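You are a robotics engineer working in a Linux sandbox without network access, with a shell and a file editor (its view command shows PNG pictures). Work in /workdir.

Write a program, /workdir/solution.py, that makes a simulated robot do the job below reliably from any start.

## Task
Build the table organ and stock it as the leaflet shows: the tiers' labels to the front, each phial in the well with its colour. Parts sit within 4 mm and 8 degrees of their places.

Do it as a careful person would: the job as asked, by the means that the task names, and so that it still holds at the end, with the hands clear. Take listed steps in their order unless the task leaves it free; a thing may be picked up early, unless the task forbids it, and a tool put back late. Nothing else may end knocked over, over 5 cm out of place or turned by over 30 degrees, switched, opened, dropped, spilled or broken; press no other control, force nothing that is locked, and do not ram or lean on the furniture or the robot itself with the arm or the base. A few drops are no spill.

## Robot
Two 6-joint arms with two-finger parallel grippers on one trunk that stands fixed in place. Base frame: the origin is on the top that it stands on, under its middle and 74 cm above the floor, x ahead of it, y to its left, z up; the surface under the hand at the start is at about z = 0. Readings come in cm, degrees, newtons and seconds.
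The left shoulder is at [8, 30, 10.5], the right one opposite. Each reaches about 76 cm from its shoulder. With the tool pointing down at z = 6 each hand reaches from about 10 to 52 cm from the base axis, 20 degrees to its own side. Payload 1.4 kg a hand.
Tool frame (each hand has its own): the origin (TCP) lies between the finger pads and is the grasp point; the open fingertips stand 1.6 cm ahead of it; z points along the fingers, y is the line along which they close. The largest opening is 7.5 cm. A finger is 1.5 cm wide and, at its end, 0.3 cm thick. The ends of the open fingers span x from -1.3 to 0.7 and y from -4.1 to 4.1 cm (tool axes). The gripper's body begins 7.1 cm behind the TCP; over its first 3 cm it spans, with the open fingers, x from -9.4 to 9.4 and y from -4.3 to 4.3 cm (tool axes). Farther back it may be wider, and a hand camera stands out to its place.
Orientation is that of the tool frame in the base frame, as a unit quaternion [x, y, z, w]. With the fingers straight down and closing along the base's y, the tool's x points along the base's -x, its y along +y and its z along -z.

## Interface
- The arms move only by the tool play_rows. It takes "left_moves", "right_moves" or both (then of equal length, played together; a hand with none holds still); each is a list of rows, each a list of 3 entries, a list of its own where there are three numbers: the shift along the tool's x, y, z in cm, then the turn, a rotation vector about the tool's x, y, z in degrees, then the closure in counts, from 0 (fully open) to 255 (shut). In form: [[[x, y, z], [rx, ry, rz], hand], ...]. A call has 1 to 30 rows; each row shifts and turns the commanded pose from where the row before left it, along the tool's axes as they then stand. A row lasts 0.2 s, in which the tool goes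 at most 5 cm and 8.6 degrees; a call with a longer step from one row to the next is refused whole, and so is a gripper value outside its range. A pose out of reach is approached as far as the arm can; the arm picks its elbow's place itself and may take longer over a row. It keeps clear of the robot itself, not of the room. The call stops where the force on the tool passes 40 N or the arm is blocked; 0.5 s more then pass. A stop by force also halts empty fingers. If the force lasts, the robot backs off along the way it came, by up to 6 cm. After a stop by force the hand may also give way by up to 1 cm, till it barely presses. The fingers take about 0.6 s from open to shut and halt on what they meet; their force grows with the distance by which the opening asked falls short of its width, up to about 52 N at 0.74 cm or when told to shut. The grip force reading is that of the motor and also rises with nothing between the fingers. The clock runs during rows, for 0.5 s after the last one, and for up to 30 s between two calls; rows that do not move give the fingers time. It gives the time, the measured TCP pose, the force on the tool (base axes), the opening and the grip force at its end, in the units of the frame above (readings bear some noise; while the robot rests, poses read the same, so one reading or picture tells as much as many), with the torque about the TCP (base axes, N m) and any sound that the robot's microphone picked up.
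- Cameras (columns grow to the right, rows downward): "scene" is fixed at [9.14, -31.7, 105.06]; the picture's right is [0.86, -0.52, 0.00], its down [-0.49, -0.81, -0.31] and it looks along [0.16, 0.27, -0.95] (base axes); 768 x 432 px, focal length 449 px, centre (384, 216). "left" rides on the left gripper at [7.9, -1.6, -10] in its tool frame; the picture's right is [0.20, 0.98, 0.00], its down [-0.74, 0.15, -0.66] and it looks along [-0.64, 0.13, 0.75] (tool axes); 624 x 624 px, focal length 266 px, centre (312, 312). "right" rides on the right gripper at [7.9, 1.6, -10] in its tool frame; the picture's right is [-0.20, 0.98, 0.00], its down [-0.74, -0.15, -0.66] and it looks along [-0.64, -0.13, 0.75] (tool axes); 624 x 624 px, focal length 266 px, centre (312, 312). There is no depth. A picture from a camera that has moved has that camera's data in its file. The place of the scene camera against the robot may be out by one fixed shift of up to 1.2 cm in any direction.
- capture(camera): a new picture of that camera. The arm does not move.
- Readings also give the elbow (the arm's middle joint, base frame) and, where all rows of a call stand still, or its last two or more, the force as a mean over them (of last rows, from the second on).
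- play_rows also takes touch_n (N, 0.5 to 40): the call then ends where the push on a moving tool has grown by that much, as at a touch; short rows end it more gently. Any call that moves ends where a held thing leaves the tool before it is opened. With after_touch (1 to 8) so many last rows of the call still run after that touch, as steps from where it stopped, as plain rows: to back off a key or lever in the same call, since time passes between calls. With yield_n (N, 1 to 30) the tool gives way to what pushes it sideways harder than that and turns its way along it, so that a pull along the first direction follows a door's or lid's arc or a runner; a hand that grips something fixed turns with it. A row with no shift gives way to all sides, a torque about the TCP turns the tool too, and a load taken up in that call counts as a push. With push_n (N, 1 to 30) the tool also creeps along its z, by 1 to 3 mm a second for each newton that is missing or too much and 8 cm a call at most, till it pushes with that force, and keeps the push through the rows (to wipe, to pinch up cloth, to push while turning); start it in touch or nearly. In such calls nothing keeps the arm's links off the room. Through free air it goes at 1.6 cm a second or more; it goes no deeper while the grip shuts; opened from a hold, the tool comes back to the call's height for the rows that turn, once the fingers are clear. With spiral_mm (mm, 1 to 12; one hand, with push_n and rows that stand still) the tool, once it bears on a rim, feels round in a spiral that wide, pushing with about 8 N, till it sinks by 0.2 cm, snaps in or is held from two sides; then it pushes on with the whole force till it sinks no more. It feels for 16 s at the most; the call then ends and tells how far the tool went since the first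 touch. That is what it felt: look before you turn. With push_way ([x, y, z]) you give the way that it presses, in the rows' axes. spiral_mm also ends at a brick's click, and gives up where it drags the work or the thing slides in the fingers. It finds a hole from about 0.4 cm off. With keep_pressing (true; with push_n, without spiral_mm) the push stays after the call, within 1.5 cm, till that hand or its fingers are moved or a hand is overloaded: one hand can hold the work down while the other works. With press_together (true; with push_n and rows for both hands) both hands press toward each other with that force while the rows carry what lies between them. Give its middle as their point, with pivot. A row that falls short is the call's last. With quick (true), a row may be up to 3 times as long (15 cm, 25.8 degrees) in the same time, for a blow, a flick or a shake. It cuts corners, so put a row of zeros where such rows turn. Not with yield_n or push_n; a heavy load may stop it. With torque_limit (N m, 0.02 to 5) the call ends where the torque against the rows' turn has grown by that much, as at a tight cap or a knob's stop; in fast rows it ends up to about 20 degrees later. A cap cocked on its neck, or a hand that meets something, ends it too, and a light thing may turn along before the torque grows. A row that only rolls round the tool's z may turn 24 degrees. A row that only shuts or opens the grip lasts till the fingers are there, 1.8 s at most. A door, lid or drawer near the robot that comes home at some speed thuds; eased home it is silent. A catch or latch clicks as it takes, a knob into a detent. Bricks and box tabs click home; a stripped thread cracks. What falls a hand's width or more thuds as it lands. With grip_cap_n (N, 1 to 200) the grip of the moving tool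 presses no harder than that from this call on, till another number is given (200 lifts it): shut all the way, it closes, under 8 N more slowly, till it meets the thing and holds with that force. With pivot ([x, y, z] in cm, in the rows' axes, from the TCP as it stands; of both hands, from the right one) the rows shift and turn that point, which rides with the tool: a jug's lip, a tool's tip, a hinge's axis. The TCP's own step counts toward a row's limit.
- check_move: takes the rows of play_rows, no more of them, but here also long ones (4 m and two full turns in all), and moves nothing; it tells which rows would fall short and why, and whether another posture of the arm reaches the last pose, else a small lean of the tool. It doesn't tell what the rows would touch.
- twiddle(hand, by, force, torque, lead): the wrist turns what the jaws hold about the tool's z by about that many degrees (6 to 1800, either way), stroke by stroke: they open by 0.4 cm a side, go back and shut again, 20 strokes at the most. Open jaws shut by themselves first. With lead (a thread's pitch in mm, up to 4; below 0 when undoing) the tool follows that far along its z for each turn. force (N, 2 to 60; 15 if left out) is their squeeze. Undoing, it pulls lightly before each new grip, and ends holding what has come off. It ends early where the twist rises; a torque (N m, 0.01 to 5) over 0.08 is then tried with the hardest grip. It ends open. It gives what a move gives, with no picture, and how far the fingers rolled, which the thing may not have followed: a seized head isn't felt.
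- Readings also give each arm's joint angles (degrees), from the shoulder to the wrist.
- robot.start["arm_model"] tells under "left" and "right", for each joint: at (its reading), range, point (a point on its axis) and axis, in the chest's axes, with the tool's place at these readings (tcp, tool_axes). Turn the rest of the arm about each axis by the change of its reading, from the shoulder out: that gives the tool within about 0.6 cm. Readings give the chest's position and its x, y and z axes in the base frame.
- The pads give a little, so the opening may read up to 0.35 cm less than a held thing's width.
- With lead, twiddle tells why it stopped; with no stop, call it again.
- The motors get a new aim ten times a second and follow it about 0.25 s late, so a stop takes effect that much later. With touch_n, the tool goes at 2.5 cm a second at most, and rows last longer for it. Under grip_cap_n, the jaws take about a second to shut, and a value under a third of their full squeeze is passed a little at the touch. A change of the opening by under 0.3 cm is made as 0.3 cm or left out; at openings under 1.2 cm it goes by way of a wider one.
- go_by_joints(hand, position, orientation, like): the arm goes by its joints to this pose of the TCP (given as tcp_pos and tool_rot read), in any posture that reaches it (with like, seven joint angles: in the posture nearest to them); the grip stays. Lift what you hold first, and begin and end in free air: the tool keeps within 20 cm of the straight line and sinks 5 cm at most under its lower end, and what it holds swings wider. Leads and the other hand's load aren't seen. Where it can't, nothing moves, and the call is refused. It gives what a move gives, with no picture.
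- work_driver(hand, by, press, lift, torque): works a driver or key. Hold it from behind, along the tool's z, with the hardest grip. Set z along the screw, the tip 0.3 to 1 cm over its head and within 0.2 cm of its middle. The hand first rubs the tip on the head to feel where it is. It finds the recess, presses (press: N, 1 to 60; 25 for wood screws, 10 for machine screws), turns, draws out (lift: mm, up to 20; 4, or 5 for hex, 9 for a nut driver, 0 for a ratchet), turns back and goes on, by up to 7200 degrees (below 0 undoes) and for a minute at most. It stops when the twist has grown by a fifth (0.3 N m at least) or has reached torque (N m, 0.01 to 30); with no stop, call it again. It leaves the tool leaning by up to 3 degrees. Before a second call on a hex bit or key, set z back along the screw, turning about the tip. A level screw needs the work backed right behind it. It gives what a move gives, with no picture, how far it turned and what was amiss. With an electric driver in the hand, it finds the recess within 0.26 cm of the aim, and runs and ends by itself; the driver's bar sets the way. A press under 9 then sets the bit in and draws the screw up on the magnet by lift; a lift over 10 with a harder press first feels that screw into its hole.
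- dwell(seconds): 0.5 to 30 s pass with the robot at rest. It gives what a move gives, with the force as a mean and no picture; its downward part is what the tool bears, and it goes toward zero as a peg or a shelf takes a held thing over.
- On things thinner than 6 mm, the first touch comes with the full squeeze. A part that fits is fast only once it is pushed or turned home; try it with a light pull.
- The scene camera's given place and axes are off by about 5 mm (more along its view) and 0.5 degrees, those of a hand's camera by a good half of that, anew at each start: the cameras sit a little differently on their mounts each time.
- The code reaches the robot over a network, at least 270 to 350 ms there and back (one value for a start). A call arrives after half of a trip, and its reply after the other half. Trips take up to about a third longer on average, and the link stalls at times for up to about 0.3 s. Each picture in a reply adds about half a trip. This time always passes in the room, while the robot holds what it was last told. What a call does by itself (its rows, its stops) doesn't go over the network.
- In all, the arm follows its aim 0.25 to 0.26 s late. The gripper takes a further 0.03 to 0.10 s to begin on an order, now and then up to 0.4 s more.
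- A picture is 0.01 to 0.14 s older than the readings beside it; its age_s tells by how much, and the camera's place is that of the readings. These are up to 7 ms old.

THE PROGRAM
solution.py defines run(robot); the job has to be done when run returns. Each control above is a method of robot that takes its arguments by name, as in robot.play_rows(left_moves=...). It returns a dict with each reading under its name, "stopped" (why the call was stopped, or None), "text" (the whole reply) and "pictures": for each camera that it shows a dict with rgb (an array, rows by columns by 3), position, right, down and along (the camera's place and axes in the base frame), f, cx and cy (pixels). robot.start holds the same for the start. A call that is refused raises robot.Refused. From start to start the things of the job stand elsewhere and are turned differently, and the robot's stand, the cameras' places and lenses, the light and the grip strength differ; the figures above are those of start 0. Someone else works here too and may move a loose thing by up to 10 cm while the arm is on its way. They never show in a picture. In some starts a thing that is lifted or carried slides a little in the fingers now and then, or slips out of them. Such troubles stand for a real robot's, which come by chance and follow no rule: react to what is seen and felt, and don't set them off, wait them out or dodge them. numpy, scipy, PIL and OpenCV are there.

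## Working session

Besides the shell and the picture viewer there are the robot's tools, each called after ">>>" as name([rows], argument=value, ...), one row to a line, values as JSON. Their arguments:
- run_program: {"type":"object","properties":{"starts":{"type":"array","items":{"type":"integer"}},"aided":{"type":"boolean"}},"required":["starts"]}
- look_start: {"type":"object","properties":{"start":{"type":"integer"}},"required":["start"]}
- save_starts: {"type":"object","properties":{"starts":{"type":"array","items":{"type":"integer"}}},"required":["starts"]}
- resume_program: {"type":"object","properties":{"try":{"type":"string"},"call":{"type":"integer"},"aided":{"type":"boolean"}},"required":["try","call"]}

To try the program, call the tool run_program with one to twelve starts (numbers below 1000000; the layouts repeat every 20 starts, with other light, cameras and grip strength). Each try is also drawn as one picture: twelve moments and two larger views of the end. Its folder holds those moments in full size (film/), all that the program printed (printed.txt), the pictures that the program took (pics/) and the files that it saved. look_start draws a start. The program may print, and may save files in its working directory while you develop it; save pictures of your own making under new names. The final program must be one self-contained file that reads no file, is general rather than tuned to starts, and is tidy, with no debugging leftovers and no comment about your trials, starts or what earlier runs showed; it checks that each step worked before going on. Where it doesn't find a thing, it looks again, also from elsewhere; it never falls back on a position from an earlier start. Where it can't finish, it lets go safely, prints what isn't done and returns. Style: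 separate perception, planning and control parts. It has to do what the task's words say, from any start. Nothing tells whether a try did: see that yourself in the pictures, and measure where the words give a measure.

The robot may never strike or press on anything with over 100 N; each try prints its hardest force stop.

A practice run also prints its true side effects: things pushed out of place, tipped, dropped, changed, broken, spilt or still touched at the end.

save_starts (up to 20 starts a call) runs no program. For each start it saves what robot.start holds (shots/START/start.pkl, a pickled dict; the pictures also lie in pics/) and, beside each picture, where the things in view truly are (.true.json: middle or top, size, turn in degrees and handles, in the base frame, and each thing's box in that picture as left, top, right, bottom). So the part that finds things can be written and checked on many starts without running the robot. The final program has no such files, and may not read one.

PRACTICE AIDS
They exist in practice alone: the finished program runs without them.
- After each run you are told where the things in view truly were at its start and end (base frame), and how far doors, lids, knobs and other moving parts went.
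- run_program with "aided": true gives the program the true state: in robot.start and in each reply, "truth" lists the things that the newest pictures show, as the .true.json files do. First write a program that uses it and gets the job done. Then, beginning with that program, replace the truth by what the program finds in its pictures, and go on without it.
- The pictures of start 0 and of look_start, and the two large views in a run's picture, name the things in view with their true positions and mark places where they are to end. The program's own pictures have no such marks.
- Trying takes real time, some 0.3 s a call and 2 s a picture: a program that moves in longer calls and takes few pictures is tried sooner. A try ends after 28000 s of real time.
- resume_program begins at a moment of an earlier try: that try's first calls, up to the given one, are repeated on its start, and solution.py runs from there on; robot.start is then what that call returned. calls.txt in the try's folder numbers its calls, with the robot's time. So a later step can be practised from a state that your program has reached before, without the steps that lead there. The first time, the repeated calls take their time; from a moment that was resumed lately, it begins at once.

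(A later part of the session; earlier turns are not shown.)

View /workdir/runs/047_start188/film.png

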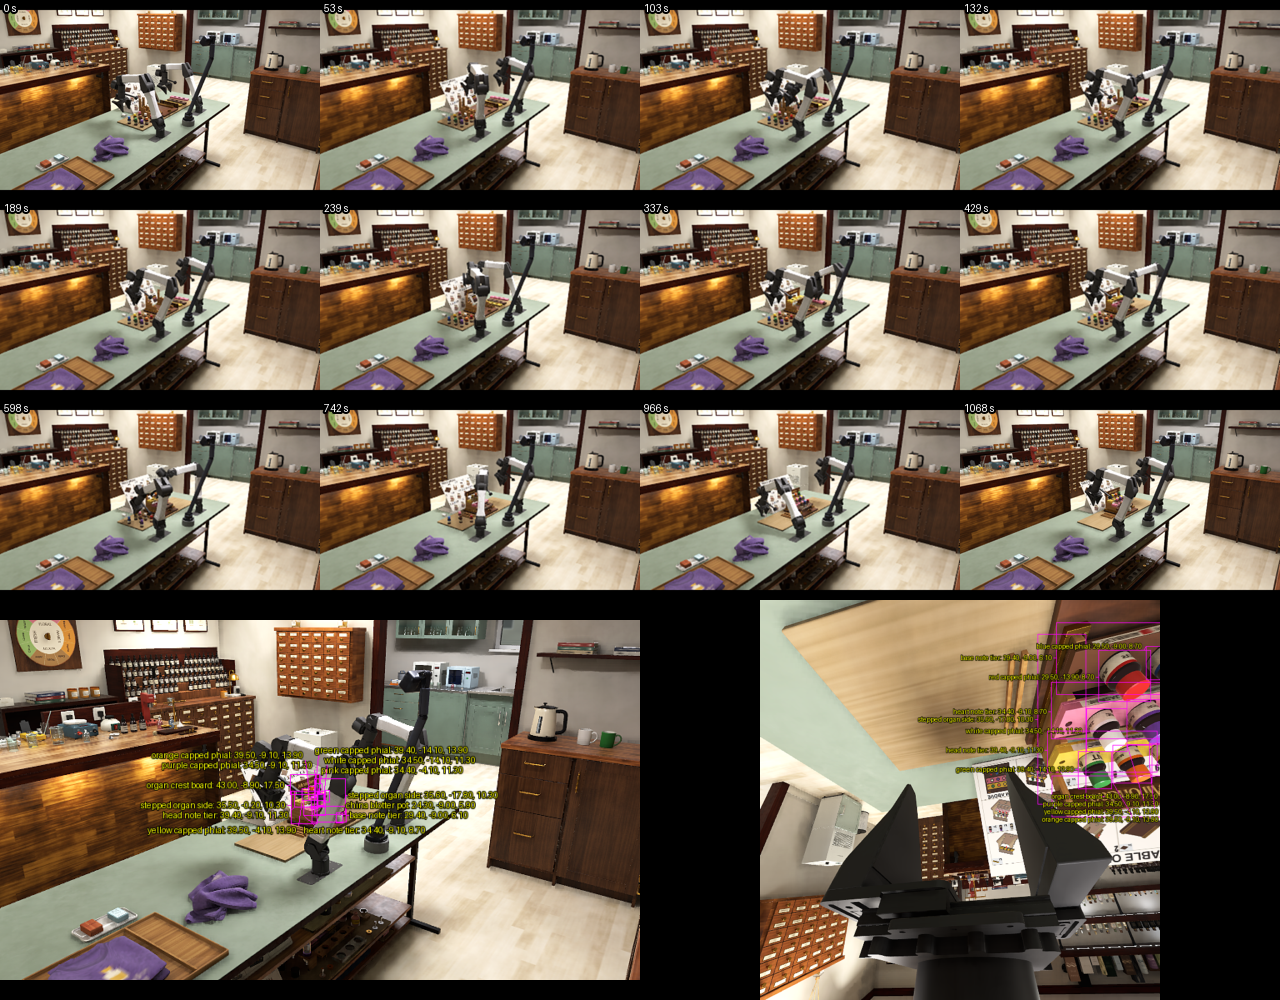

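>>> run_program(starts=[170,189,192,193,195,196,197,198,199,202,204,211])

```text
start 170: the program ran to its end; ended at 895 s after 516 calls; force stops 0; side effects: none; picture: runs/048_start170/film.png
truly, at the start (base frame, cm): stepped organ side middle [34.5, 5.5, 8.7], turned -90.0 degrees; stepped organ side middle [34.5, 10.0, 8.7], turned -90.0 degrees; organ crest board middle [34.5, -23.5, 3.4], turned 0.0 degrees; base note tier middle [34.5, -37.3, 2.1], turned -180.0 degrees; brown capped phial middle [31.2, 22.0, 4.2], turned -90.0 degrees; blue capped phial middle [37.4, 28.0, 4.2], turned -90.0 degrees; red capped phial middle [25.7, 17.3, 4.2], turned 90.0 degrees; heart note tier middle [34.5, -45.1, 2.1], turned -180.0 degrees; pink capped phial middle [35.9, 16.0, 4.2], turned -159.0 degrees; purple capped phial middle [25.0, 28.0, 4.2], turned -90.0 degrees; white capped phial middle [31.2, 16.0, 4.2], turned -90.0 degrees; head note tier middle [34.5, -29.5, 2.1], turned -180.0 degrees; yellow capped phial middle [37.4, 22.0, 4.2], turned -90.0 degrees; orange capped phial middle [25.0, 22.0, 4.2], turned -90.0 degrees; green capped phial middle [32.7, 28.2, 4.2], turned -99.0 degrees; china blotter pot middle [42.7, 17.3, 4.3], turned -169.0 degrees
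truly, at the end (base frame, cm): stepped organ side middle [35.5, -17.8, 10.3], turned -90.0 degrees; stepped organ side middle [35.5, -0.2, 10.3], turned -90.0 degrees; organ crest board middle [42.9, -8.9, 17.5], turned 90.0 degrees; base note tier middle [29.3, -9.1, 6.1], turned -90.0 degrees; brown capped phial middle [29.3, -4.1, 8.7], turned -92.0 degrees; blue capped phial middle [29.2, -9.2, 8.7], turned -101.0 degrees; red capped phial middle [29.4, -14.1, 8.7], turned 45.0 degrees; heart note tier middle [34.3, -9.1, 8.7], turned -90.0 degrees; pink capped phial middle [34.3, -4.1, 11.3], turned -153.0 degrees; purple capped phial middle [34.2, -9.2, 11.3], turned -123.0 degrees; white capped phial middle [34.3, -14.1, 11.3], turned -96.0 degrees; head note tier middle [39.3, -9.1, 11.3], turned -90.0 degrees; yellow capped phial middle [39.3, -4.1, 13.9], turned -91.0 degrees; orange capped phial middle [39.4, -9.1, 13.9], turned 177.0 degrees; green capped phial middle [39.2, -14.1, 13.9], turned -121.0 degrees; china blotter pot middle [24.2, -9.1, 5.9], turned -157.0 degrees
The organ is built and stocked.

start 189: the program ran to its end; ended at 939 s after 541 calls; force stops 0; side effects: none; picture: runs/048_start189/film.png
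truly, at the start (base frame, cm): stepped organ side middle [34.5, 5.5, 8.7], turned -90.0 degrees; stepped organ side middle [34.5, 10.0, 8.7], turned -90.0 degrees; organ crest board middle [34.5, -23.5, 3.4], turned 0.0 degrees; base note tier middle [34.5, -37.3, 2.1], turned -180.0 degrees; brown capped phial middle [31.2, 22.0, 4.2], turned -90.0 degrees; blue capped phial middle [37.4, 28.0, 4.2], turned -90.0 degrees; heart note tier middle [34.5, -45.1, 2.1], turned -180.0 degrees; pink capped phial middle [37.4, 16.0, 4.2], turned -90.0 degrees; purple capped phial middle [25.0, 28.0, 4.2], turned -90.0 degrees; white capped phial middle [31.2, 16.0, 4.2], turned -90.0 degrees; head note tier middle [34.5, -29.5, 2.1], turned -180.0 degrees; yellow capped phial middle [37.4, 22.0, 4.2], turned -90.0 degrees; orange capped phial middle [25.9, 22.6, 4.2], turned -40.0 degrees; green capped phial middle [30.2, 29.3, 4.2], turned 21.0 degrees; china blotter pot middle [46.4, 21.1, 4.3], turned -180.0 degrees; table organ plinth middle [33.5, -9.0, 2.6], turned -90.0 degrees
truly, at the end (base frame, cm): stepped organ side middle [35.6, -17.8, 10.3], turned -90.0 degrees; stepped organ side middle [35.5, -0.2, 10.3], turned -90.0 degrees; organ crest board middle [42.9, -8.9, 17.5], turned 90.0 degrees; base note tier middle [29.4, -9.1, 6.1], turned -90.0 degrees; brown capped phial middle [29.5, -4.1, 8.7], turned -87.0 degrees; blue capped phial middle [29.5, -9.1, 8.7], turned -100.0 degrees; red capped phial middle [29.5, -14.0, 8.7], turned 99.0 degrees; heart note tier middle [34.4, -9.0, 8.7], turned -90.0 degrees; pink capped phial middle [34.3, -4.1, 11.3], turned -81.0 degrees; purple capped phial middle [34.4, -9.0, 11.3], turned -129.0 degrees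; white capped phial middle [34.4, -14.1, 11.3], turned -153.0 degrees; head note tier middle [39.4, -9.1, 11.3], turned -90.0 degrees; yellow capped phial middle [39.4, -4.1, 13.9], turned -92.0 degrees; orange capped phial middle [39.4, -9.0, 13.9], turned -112.0 degrees; green capped phial middle [39.5, -14.1, 13.9], turned -24.0 degrees; china blotter pot middle [24.3, -9.1, 5.9], turned -180.0 degrees
Trying again: the white phial isn't where it was
The organ is built and stocked.

start 192: the program ran to its end; ended at 934 s after 517 calls; force stops 0; side effects: none; picture: runs/048_start192/film.png
truly, at the start (base frame, cm): stepped organ side middle [34.5, 5.5, 8.7], turned -90.0 degrees; stepped organ side middle [34.5, 10.0, 8.7], turned -90.0 degrees; organ crest board middle [34.5, -23.5, 3.4], turned 0.0 degrees; base note tier middle [34.5, -37.3, 2.1], turned -180.0 degrees; brown capped phial middle [31.2, 22.0, 4.2], turned -90.0 degrees; blue capped phial middle [37.4, 28.0, 4.2], turned -90.0 degrees; red capped phial middle [25.0, 16.0, 4.2], turned -90.0 degrees; heart note tier middle [34.5, -45.1, 2.1], turned -180.0 degrees; pink capped phial middle [37.4, 16.0, 4.2], turned -90.0 degrees; purple capped phial middle [25.0, 28.0, 4.2], turned -90.0 degrees; white capped phial middle [30.3, 17.6, 4.2], turned 61.0 degrees; head note tier middle [34.5, -29.5, 2.1], turned -180.0 degrees; yellow capped phial middle [36.7, 22.9, 4.2], turned -31.0 degrees; orange capped phial middle [25.0, 22.0, 4.2], turned -90.0 degrees; green capped phial middle [31.2, 28.0, 4.2], turned -90.0 degrees; china blotter pot middle [43.2, 19.7, 4.3], turned 7.0 degrees
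truly, at the end (base frame, cm): stepped organ side middle [35.5, -17.8, 10.3], turned -90.0 degrees; stepped organ side middle [35.5, -0.2, 10.3], turned -90.0 degrees; organ crest board middle [42.9, -8.9, 17.5], turned 90.0 degrees; base note tier middle [29.4, -9.1, 6.1], turned -90.0 degrees; brown capped phial middle [29.5, -4.2, 8.7], turned -93.0 degrees; blue capped phial middle [29.5, -9.2, 8.7], turned -100.0 degrees; red capped phial middle [29.5, -14.0, 8.7], turned -137.0 degrees; heart note tier middle [34.3, -9.1, 8.7], turned -90.0 degrees; pink capped phial middle [34.3, -4.0, 11.3], turned -83.0 degrees; purple capped phial middle [34.2, -9.1, 11.3], turned -134.0 degrees; white capped phial middle [34.4, -14.0, 11.3], turned 34.0 degrees; head note tier middle [39.4, -9.1, 11.3], turned -90.0 degrees; yellow capped phial middle [39.4, -4.1, 13.9], turned -37.0 degrees; orange capped phial middle [39.4, -9.1, 13.9], turned -156.0 degrees; green capped phial middle [39.4, -14.1, 13.9], turned -135.0 degrees; china blotter pot middle [24.3, -9.1, 5.9], turned 8.0 degrees
The organ is built and stocked.

start 193: the program ran to its end; ended at 1074 s after 590 calls; force stops 0; side effects: none; picture: runs/048_start193/film.png
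truly, at the start (base frame, cm): stepped organ side middle [34.5, 5.5, 8.7], turned -90.0 degrees; stepped organ side middle [34.5, 10.0, 8.7], turned -90.0 degrees; organ crest board middle [34.5, -23.5, 3.4], turned 0.0 degrees; base note tier middle [34.5, -37.3, 2.1], turned -180.0 degrees; brown capped phial middle [31.2, 22.0, 4.2], turned -90.0 degrees; blue capped phial middle [37.4, 28.0, 4.2], turned -90.0 degrees; red capped phial middle [25.0, 16.0, 4.2], turned -90.0 degrees; heart note tier middle [34.5, -45.1, 2.1], turned -180.0 degrees; pink capped phial middle [37.4, 16.0, 4.2], turned -90.0 degrees; purple capped phial middle [25.0, 28.0, 4.2], turned -90.0 degrees; white capped phial middle [31.2, 16.0, 4.2], turned -90.0 degrees; head note tier middle [34.5, -29.5, 2.1], turned -180.0 degrees; yellow capped phial middle [37.4, 22.0, 4.2], turned -90.0 degrees; orange capped phial middle [24.4, 23.1, 4.2], turned 44.0 degrees; green capped phial middle [31.2, 28.0, 4.2], turned -90.0 degrees; china blotter pot middle [45.0, 17.5, 4.3], turned 153.0 degrees
truly, at the end (base frame, cm): stepped organ side middle [35.5, -17.8, 10.3], turned -90.0 degrees; stepped organ side middle [35.5, -0.2, 10.3], turned -90.0 degrees; organ crest board middle [42.9, -8.9, 17.5], turned 90.0 degrees; base note tier middle [29.4, -9.1, 6.1], turned -90.0 degrees; brown capped phial middle [29.5, -4.2, 8.7], turned -91.0 degrees; blue capped phial middle [29.5, -9.1, 8.7], turned -112.0 degrees; red capped phial middle [29.5, -14.1, 8.7], turned -133.0 degrees; heart note tier middle [34.4, -9.1, 8.7], turned -90.0 degrees; pink capped phial middle [34.4, -4.1, 11.3], turned -83.0 degrees; purple capped phial middle [34.3, -9.2, 11.3], turned -125.0 degrees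; white capped phial middle [34.5, -14.2, 11.3], turned -146.0 degrees; head note tier middle [39.4, -9.1, 11.3], turned -90.0 degrees; yellow capped phial middle [39.4, -4.1, 13.9], turned -86.0 degrees; orange capped phial middle [39.4, -9.1, 13.9], turned -22.0 degrees; green capped phial middle [39.4, -14.1, 13.9], turned -131.0 degrees; china blotter pot middle [24.3, -9.0, 5.9], turned 156.0 degrees
Trying again: the left side slipped out of the hand
Trying again: the head tier isn't where it was
The organ is built and stocked.

start 195: the program ran to its end; ended at 1119 s after 661 calls; force stops 0; side effects: none; picture: runs/048_start195/film.png
truly, at the start (base frame, cm): stepped organ side middle [34.5, 5.5, 8.7], turned -90.0 degrees; stepped organ side middle [34.5, 10.0, 8.7], turned -90.0 degrees; organ crest board middle [34.5, -23.5, 3.4], turned 0.0 degrees; base note tier middle [34.5, -37.3, 2.1], turned -180.0 degrees; brown capped phial middle [31.2, 22.0, 4.2], turned -90.0 degrees; blue capped phial middle [37.8, 29.0, 4.2], turned 174.0 degrees; red capped phial middle [26.0, 15.1, 4.2], turned 103.0 degrees; heart note tier middle [34.5, -45.1, 2.1], turned -180.0 degrees; pink capped phial middle [37.4, 16.0, 4.2], turned -90.0 degrees; purple capped phial middle [26.7, 28.9, 4.2], turned -132.0 degrees; white capped phial middle [31.2, 16.0, 4.2], turned -90.0 degrees; head note tier middle [34.5, -29.5, 2.1], turned -180.0 degrees; yellow capped phial middle [37.4, 22.0, 4.2], turned -90.0 degrees; green capped phial middle [31.2, 28.0, 4.2], turned -90.0 degrees; china blotter pot middle [51.7, 22.8, 1.4], turned 81.0 degrees; table organ plinth middle [33.5, -9.0, 2.6], turned -90.0 degrees
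truly, at the end (base frame, cm): stepped organ side middle [35.6, -17.8, 10.3], turned -90.0 degrees; stepped organ side middle [35.5, -0.2, 10.3], turned -90.0 degrees; organ crest board middle [43.0, -8.9, 17.5], turned 90.0 degrees; base note tier middle [29.4, -9.1, 6.1], turned -90.0 degrees; brown capped phial middle [29.5, -4.2, 8.7], turned -84.0 degrees; blue capped phial middle [29.5, -9.1, 8.7], turned 164.0 degrees; red capped phial middle [29.5, -14.2, 8.7], turned 58.0 degrees; heart note tier middle [34.4, -9.0, 8.7], turned -90.0 degrees; pink capped phial middle [34.5, -4.1, 11.3], turned -77.0 degrees; purple capped phial middle [34.5, -9.0, 11.3], turned -116.0 degrees; white capped phial middle [34.4, -14.1, 11.3], turned -102.0 degrees; head note tier middle [39.4, -9.0, 11.3], turned -90.0 degrees; yellow capped phial middle [39.5, -4.1, 13.9], turned -81.0 degrees; orange capped phial middle [39.5, -9.0, 13.9], turned 109.0 degrees; green capped phial middle [39.5, -14.1, 13.9], turned 119.0 degrees; china blotter pot middle [24.3, -9.1, 5.9], turned 76.0 degrees
The organ is built and stocked.

start 196: the program ran to its end; ended at 1009 s after 566 calls; force stops 0; side effects: none; picture: runs/048_start196/film.png
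truly, at the start (base frame, cm): stepped organ side middle [34.5, 5.5, 8.7], turned -90.0 degrees; stepped organ side middle [34.5, 10.0, 8.7], turned -90.0 degrees; organ crest board middle [34.5, -23.5, 3.4], turned 0.0 degrees; base note tier middle [34.5, -37.3, 2.1], turned -180.0 degrees; brown capped phial middle [31.2, 22.0, 4.2], turned -90.0 degrees; blue capped phial middle [37.4, 28.0, 4.2], turned -90.0 degrees; red capped phial middle [26.4, 16.9, 4.2], turned -61.0 degrees; heart note tier middle [34.5, -45.1, 2.1], turned -180.0 degrees; pink capped phial middle [37.4, 16.0, 4.2], turned -90.0 degrees; purple capped phial middle [26.2, 26.7, 4.2], turned -106.0 degrees; white capped phial middle [31.2, 16.0, 4.2], turned -90.0 degrees; head note tier middle [34.5, -29.5, 2.1], turned -180.0 degrees; yellow capped phial middle [37.4, 22.0, 4.2], turned -90.0 degrees; orange capped phial middle [25.0, 22.0, 4.2], turned -90.0 degrees; green capped phial middle [31.2, 28.0, 4.2], turned -90.0 degrees; china blotter pot middle [52.3, 17.4, 1.4], turned -90.0 degrees
truly, at the end (base frame, cm): stepped organ side middle [35.5, -17.9, 10.3], turned -90.0 degrees; stepped organ side middle [35.5, -0.2, 10.3], turned -90.0 degrees; organ crest board middle [42.9, -9.0, 17.5], turned 90.0 degrees; base note tier middle [29.3, -9.1, 6.1], turned -90.0 degrees; brown capped phial middle [29.4, -4.0, 8.7], turned -89.0 degrees; blue capped phial middle [29.4, -9.1, 8.7], turned -101.0 degrees; red capped phial middle [29.4, -14.0, 8.7], turned -104.0 degrees; heart note tier middle [34.3, -9.1, 8.7], turned -90.0 degrees; pink capped phial middle [34.3, -4.1, 11.3], turned -84.0 degrees; purple capped phial middle [34.4, -9.1, 11.3], turned -142.0 degrees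; white capped phial middle [34.4, -14.1, 11.3], turned -157.0 degrees; head note tier middle [39.4, -9.1, 11.3], turned -90.0 degrees; yellow capped phial middle [39.4, -4.2, 13.9], turned -91.0 degrees; orange capped phial middle [39.4, -9.1, 13.9], turned 179.0 degrees; green capped phial middle [39.3, -14.2, 13.9], turned -131.0 degrees; china blotter pot middle [24.3, -9.0, 5.9], turned -164.0 degrees
The organ is built and stocked.

start 197: the program ran to its end; ended at 954 s after 556 calls; force stops 0; side effects: none; picture: runs/048_start197/film.png
truly, at the start (base frame, cm): stepped organ side middle [34.5, 15.5, 8.7], turned -90.0 degrees; stepped organ side middle [34.5, 20.0, 8.7], turned -90.0 degrees; organ crest board middle [34.5, -13.5, 3.4], turned 0.0 degrees; base note tier middle [34.5, -27.3, 2.1], turned -180.0 degrees; brown capped phial middle [31.2, 32.0, 4.2], turned -90.0 degrees; blue capped phial middle [38.8, 40.0, 4.2], turned -98.0 degrees; red capped phial middle [25.0, 26.0, 4.2], turned -90.0 degrees; heart note tier middle [34.5, -35.1, 2.1], turned -180.0 degrees; pink capped phial middle [39.4, 25.4, 4.2], turned 42.0 degrees; purple capped phial middle [25.0, 38.0, 4.2], turned -90.0 degrees; white capped phial middle [31.2, 26.0, 4.2], turned -90.0 degrees; head note tier middle [34.5, -19.5, 2.1], turned -180.0 degrees; yellow capped phial middle [37.4, 32.0, 4.2], turned -90.0 degrees; orange capped phial middle [26.6, 32.1, 4.2], turned 127.0 degrees; green capped phial middle [31.2, 38.0, 4.2], turned -90.0 degrees; china blotter pot middle [42.0, 35.0, 4.3], turned -134.0 degrees
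truly, at the end (base frame, cm): stepped organ side middle [35.5, -7.9, 10.3], turned -90.0 degrees; stepped organ side middle [35.5, 9.8, 10.3], turned -90.0 degrees; organ crest board middle [42.9, 0.9, 17.5], turned 90.0 degrees; base note tier middle [29.3, 0.9, 6.1], turned -90.0 degrees; brown capped phial middle [29.4, 5.9, 8.7], turned -123.0 degrees; blue capped phial middle [29.3, 0.8, 8.7], turned -134.0 degrees; red capped phial middle [29.4, -4.1, 8.7], turned -125.0 degrees; heart note tier middle [34.3, 1.0, 8.7], turned -90.0 degrees; pink capped phial middle [34.4, 5.9, 11.3], turned 17.0 degrees; purple capped phial middle [34.4, 0.9, 11.3], turned -158.0 degrees; white capped phial middle [34.3, -4.1, 11.3], turned -111.0 degrees; head note tier middle [39.4, 0.9, 11.3], turned -90.0 degrees; yellow capped phial middle [39.4, 6.0, 13.9], turned -94.0 degrees; orange capped phial middle [39.4, 1.0, 13.9], turned 85.0 degrees; green capped phial middle [39.4, -4.0, 13.9], turned -107.0 degrees; china blotter pot middle [24.3, 1.0, 5.9], turned -141.0 degrees
The organ is built and stocked.

start 198: the program ran to its end; ended at 904 s after 532 calls; force stops 0; side effects: none; picture: runs/048_start198/film.png
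truly, at the start (base frame, cm): stepped organ side middle [34.5, 5.5, 8.7], turned -90.0 degrees; stepped organ side middle [34.5, 10.0, 8.7], turned -90.0 degrees; organ crest board middle [34.5, -23.5, 3.4], turned 0.0 degrees; base note tier middle [34.5, -37.3, 2.1], turned -180.0 degrees; brown capped phial middle [31.2, 22.0, 4.2], turned -90.0 degrees; blue capped phial middle [37.4, 28.0, 4.2], turned -90.0 degrees; red capped phial middle [25.0, 16.0, 4.2], turned -90.0 degrees; heart note tier middle [34.5, -45.1, 2.1], turned -180.0 degrees; pink capped phial middle [37.4, 16.0, 4.2], turned -90.0 degrees; purple capped phial middle [24.9, 28.9, 4.2], turned 9.0 degrees; white capped phial middle [31.2, 16.0, 4.2], turned -90.0 degrees; head note tier middle [34.5, -29.5, 2.1], turned -180.0 degrees; yellow capped phial middle [37.4, 22.0, 4.2], turned -90.0 degrees; green capped phial middle [31.2, 28.0, 4.2], turned -90.0 degrees; china blotter pot middle [47.0, 22.0, 4.3], turned -23.0 degrees; table organ plinth middle [33.5, -9.0, 2.6], turned -90.0 degrees
truly, at the end (base frame, cm): stepped organ side middle [35.5, -17.8, 10.3], turned -90.0 degrees; stepped organ side middle [35.5, -0.2, 10.3], turned -90.0 degrees; organ crest board middle [42.9, -8.9, 17.5], turned 90.0 degrees; base note tier middle [29.4, -9.0, 6.1], turned -90.0 degrees; brown capped phial middle [29.4, -4.0, 8.7], turned -98.0 degrees; blue capped phial middle [29.4, -9.0, 8.7], turned -103.0 degrees; red capped phial middle [29.4, -13.9, 8.7], turned -143.0 degrees; heart note tier middle [34.3, -9.0, 8.7], turned -90.0 degrees; pink capped phial middle [34.3, -4.1, 11.3], turned -80.0 degrees; purple capped phial middle [34.3, -9.0, 11.3], turned 33.0 degrees; white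 capped phial middle [34.4, -13.9, 11.3], turned -148.0 degrees; head note tier middle [39.3, -9.0, 11.3], turned -90.0 degrees; yellow capped phial middle [39.3, -4.1, 13.9], turned -86.0 degrees; orange capped phial middle [39.4, -9.0, 13.9], turned -16.0 degrees; green capped phial middle [39.4, -14.1, 13.9], turned -140.0 degrees; china blotter pot middle [24.3, -9.1, 5.9], turned -24.0 degrees
The organ is built and stocked.

start 199: the program ran to its end; ended at 1016 s after 579 calls; force stops 0; side effects: none; picture: runs/048_start199/film.png
truly, at the start (base frame, cm): stepped organ side middle [29.5, 0.5, 8.7], turned -90.0 degrees; stepped organ side middle [29.5, 5.0, 8.7], turned -90.0 degrees; organ crest board middle [29.5, -28.5, 3.4], turned 0.0 degrees; base note tier middle [29.5, -42.3, 2.1], turned -180.0 degrees; brown capped phial middle [26.2, 17.0, 4.2], turned -90.0 degrees; blue capped phial middle [32.4, 23.0, 4.2], turned -90.0 degrees; heart note tier middle [29.5, -50.1, 2.1], turned -180.0 degrees; pink capped phial middle [32.4, 11.0, 4.2], turned -90.0 degrees; purple capped phial middle [20.0, 23.0, 4.2], turned -90.0 degrees; white capped phial middle [27.5, 10.2, 4.2], turned 24.0 degrees; head note tier middle [29.5, -34.5, 2.1], turned -180.0 degrees; yellow capped phial middle [30.7, 16.7, 4.2], turned -98.0 degrees; orange capped phial middle [20.0, 17.0, 4.2], turned -90.0 degrees; green capped phial middle [27.5, 22.2, 4.2], turned -157.0 degrees; china blotter pot middle [47.3, 19.1, 1.4], turned -92.0 degrees; table organ plinth middle [28.5, -14.0, 2.6], turned -90.0 degrees
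truly, at the end (base frame, cm): stepped organ side middle [30.5, -22.8, 10.3], turned -90.0 degrees; stepped organ side middle [30.5, -5.2, 10.3], turned -90.0 degrees; organ crest board middle [37.9, -14.1, 17.5], turned 90.0 degrees; base note tier middle [24.4, -14.0, 6.1], turned -90.0 degrees; brown capped phial middle [24.4, -9.0, 8.7], turned -92.0 degrees; blue capped phial middle [24.4, -14.0, 8.7], turned -97.0 degrees; red capped phial middle [24.5, -19.0, 8.7], turned -144.0 degrees; heart note tier middle [29.3, -14.0, 8.7], turned -90.0 degrees; pink capped phial middle [29.4, -8.9, 11.3], turned -78.0 degrees; purple capped phial middle [29.4, -13.9, 11.3], turned -162.0 degrees; white capped phial middle [29.4, -18.9, 11.3], turned -3.0 degrees; head note tier middle [34.4, -14.0, 11.3], turned -90.0 degrees; yellow capped phial middle [34.3, -9.1, 13.9], turned -106.0 degrees; orange capped phial middle [34.4, -14.1, 13.9], turned -154.0 degrees; green capped phial middle [34.4, -19.1, 13.9], turned -121.0 degrees; china blotter pot middle [19.2, -13.9, 5.9], turned -132.0 degrees
Trying again: the base tier isn't where it was
Trying again: the pot isn't where it was
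The organ is built and stocked.

start 202: the program ran to its end; ended at 962 s after 534 calls; force stops 0; side effects: none; picture: runs/048_start202/film.png
truly, at the start (base frame, cm): stepped organ side middle [34.5, 0.5, 8.7], turned -90.0 degrees; stepped organ side middle [34.5, 5.0, 8.7], turned -90.0 degrees; organ crest board middle [48.5, -28.4, 2.2], turned -90.0 degrees; base note tier middle [34.5, -42.3, 2.1], turned -180.0 degrees; brown capped phial middle [31.2, 17.0, 4.2], turned -90.0 degrees; blue capped phial middle [37.4, 23.0, 4.2], turned -90.0 degrees; red capped phial middle [25.0, 11.0, 4.2], turned -90.0 degrees; heart note tier middle [34.5, -50.1, 2.1], turned -180.0 degrees; pink capped phial middle [38.6, 9.3, 4.2], turned -58.0 degrees; purple capped phial middle [25.0, 23.0, 4.2], turned -90.0 degrees; white capped phial middle [31.2, 11.0, 4.2], turned -90.0 degrees; head note tier middle [34.5, -34.5, 2.1], turned -180.0 degrees; yellow capped phial middle [37.4, 18.2, 4.2], turned -134.0 degrees; orange capped phial middle [25.0, 17.0, 4.2], turned -90.0 degrees; green capped phial middle [31.2, 23.0, 4.2], turned -90.0 degrees; china blotter pot middle [44.9, 11.4, 4.3], turned -60.0 degrees
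truly, at the end (base frame, cm): stepped organ side middle [35.6, -22.8, 10.3], turned -90.0 degrees; stepped organ side middle [35.5, -5.2, 10.3], turned -90.0 degrees; organ crest board middle [42.9, -14.1, 17.5], turned -90.0 degrees; base note tier middle [29.4, -14.1, 6.1], turned -90.0 degrees; brown capped phial middle [29.5, -9.1, 8.7], turned -80.0 degrees; blue capped phial middle [29.5, -14.1, 8.7], turned -95.0 degrees; red capped phial middle [29.5, -19.0, 8.7], turned -134.0 degrees; heart note tier middle [34.4, -14.0, 8.7], turned -90.0 degrees; pink capped phial middle [34.4, -9.0, 11.3], turned -38.0 degrees; purple capped phial middle [34.5, -14.0, 11.3], turned -147.0 degrees; white capped phial middle [34.5, -19.1, 11.3], turned -149.0 degrees; head note tier middle [39.4, -14.0, 11.3], turned -90.0 degrees; yellow capped phial middle [39.5, -9.1, 13.9], turned 152.0 degrees; orange capped phial middle [39.4, -14.0, 13.9], turned -150.0 degrees; green capped phial middle [39.4, -19.1, 13.9], turned -62.0 degrees; china blotter pot middle [24.3, -14.1, 5.9], turned -42.0 degrees
The organ is built and stocked.

start 204: the program ran to its end; ended at 922 s after 526 calls; force stops 0; side effects: none; picture: runs/048_start204/film.png
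truly, at the start (base frame, cm): stepped organ side middle [34.5, 5.5, 8.7], turned -90.0 degrees; stepped organ side middle [34.5, 10.0, 8.7], turned -90.0 degrees; organ crest board middle [47.7, -18.3, 3.4], turned -90.0 degrees; base note tier middle [34.5, -37.3, 2.1], turned -180.0 degrees; brown capped phial middle [31.2, 22.0, 4.2], turned -90.0 degrees; blue capped phial middle [37.2, 27.1, 4.2], turned 77.0 degrees; red capped phial middle [25.0, 16.0, 4.2], turned -90.0 degrees; heart note tier middle [34.5, -45.1, 2.1], turned -180.0 degrees; pink capped phial middle [35.9, 15.8, 4.2], turned 79.0 degrees; purple capped phial middle [25.0, 28.0, 4.2], turned -90.0 degrees; white capped phial middle [29.9, 14.4, 4.2], turned -120.0 degrees; head note tier middle [34.5, -29.5, 2.1], turned -180.0 degrees; yellow capped phial middle [37.4, 22.0, 4.2], turned -90.0 degrees; orange capped phial middle [25.0, 22.0, 4.2], turned -90.0 degrees; green capped phial middle [31.2, 28.0, 4.2], turned -90.0 degrees; china blotter pot middle [43.1, 14.3, 4.3], turned 160.0 degrees
truly, at the end (base frame, cm): stepped organ side middle [35.6, -17.8, 10.3], turned -90.0 degrees; stepped organ side middle [35.5, -0.2, 10.3], turned -90.0 degrees; organ crest board middle [43.0, -9.0, 17.5], turned -90.0 degrees; base note tier middle [29.4, -9.1, 6.1], turned -90.0 degrees; brown capped phial middle [29.4, -4.2, 8.7], turned -91.0 degrees; blue capped phial middle [29.4, -9.1, 8.7], turned 67.0 degrees; red capped phial middle [29.5, -14.0, 8.7], turned -136.0 degrees; heart note tier middle [34.4, -9.0, 8.7], turned -90.0 degrees; pink capped phial middle [34.4, -4.1, 11.3], turned 91.0 degrees; purple capped phial middle [34.3, -9.0, 11.3], turned -132.0 degrees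; white capped phial middle [34.4, -14.0, 11.3], turned 176.0 degrees; head note tier middle [39.4, -9.1, 11.3], turned -90.0 degrees; yellow capped phial middle [39.5, -4.1, 13.9], turned -118.0 degrees; orange capped phial middle [39.5, -9.1, 13.9], turned -162.0 degrees; green capped phial middle [39.5, -14.2, 13.9], turned -129.0 degrees; china blotter pot middle [24.3, -9.0, 5.9], turned 171.0 degrees
The organ is built and stocked.

start 211: the program ran to its end; ended at 1051 s after 607 calls; force stops 0; side effects: none; picture: runs/048_start211/film.png
truly, at the start (base frame, cm): stepped organ side middle [34.5, 5.5, 8.7], turned -90.0 degrees; stepped organ side middle [34.5, 10.0, 8.7], turned -90.0 degrees; organ crest board middle [47.3, -3.8, 3.4], turned 89.0 degrees; base note tier middle [34.5, -37.3, 2.1], turned -180.0 degrees; brown capped phial middle [30.9, 20.9, 4.2], turned -10.0 degrees; blue capped phial middle [37.4, 28.0, 4.2], turned -90.0 degrees; red capped phial middle [25.0, 16.0, 4.2], turned -90.0 degrees; heart note tier middle [38.8, -47.9, 2.1], turned 179.0 degrees; pink capped phial middle [37.4, 16.0, 4.2], turned -90.0 degrees; purple capped phial middle [25.0, 28.0, 4.2], turned -90.0 degrees; white capped phial middle [32.3, 14.8, 4.2], turned -67.0 degrees; head note tier middle [34.5, -29.5, 2.1], turned -180.0 degrees; yellow capped phial middle [37.4, 22.0, 4.2], turned -90.0 degrees; orange capped phial middle [23.8, 22.7, 4.2], turned -169.0 degrees; green capped phial middle [31.2, 28.0, 4.2], turned -90.0 degrees; china blotter pot middle [53.4, 16.5, 1.4], turned -89.0 degrees
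truly, at the end (base frame, cm): stepped organ side middle [35.5, -17.8, 10.3], turned -90.0 degrees; stepped organ side middle [35.5, -0.2, 10.3], turned -90.0 degrees; organ crest board middle [42.9, -9.0, 17.5], turned 90.0 degrees; base note tier middle [29.4, -9.0, 6.1], turned -90.0 degrees; brown capped phial middle [29.4, -4.1, 8.7], turned -8.0 degrees; blue capped phial middle [29.5, -9.0, 8.7], turned -100.0 degrees; red capped phial middle [29.5, -14.0, 8.7], turned -138.0 degrees; heart note tier middle [34.4, -9.1, 8.7], turned -90.0 degrees; pink capped phial middle [34.4, -4.2, 11.3], turned -80.0 degrees; purple capped phial middle [34.5, -9.1, 11.3], turned -61.0 degrees; white capped phial middle [34.4, -14.1, 11.3], turned -105.0 degrees; head note tier middle [39.4, -9.1, 11.3], turned -90.0 degrees; yellow capped phial middle [39.4, -4.1, 13.9], turned -87.0 degrees; orange capped phial middle [39.4, -9.1, 13.9], turned 117.0 degrees; green capped phial middle [39.4, -14.2, 13.9], turned -131.0 degrees; china blotter pot middle [24.3, -9.1, 5.9], turned 138.0 degrees
The organ is built and stocked.
```

View /workdir/v/a.png

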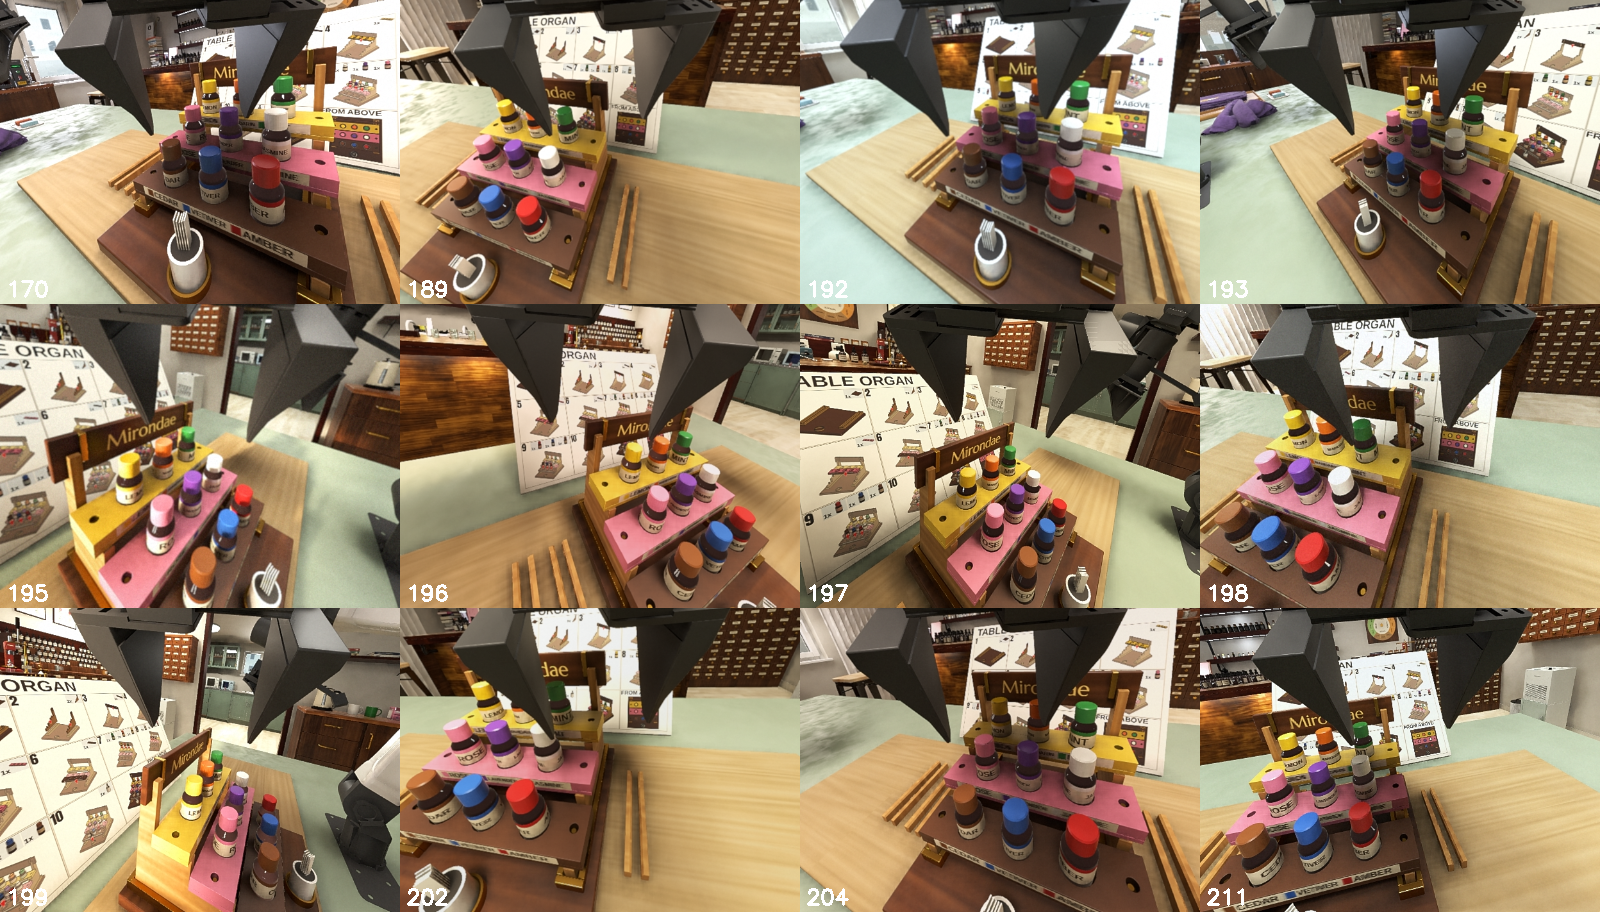

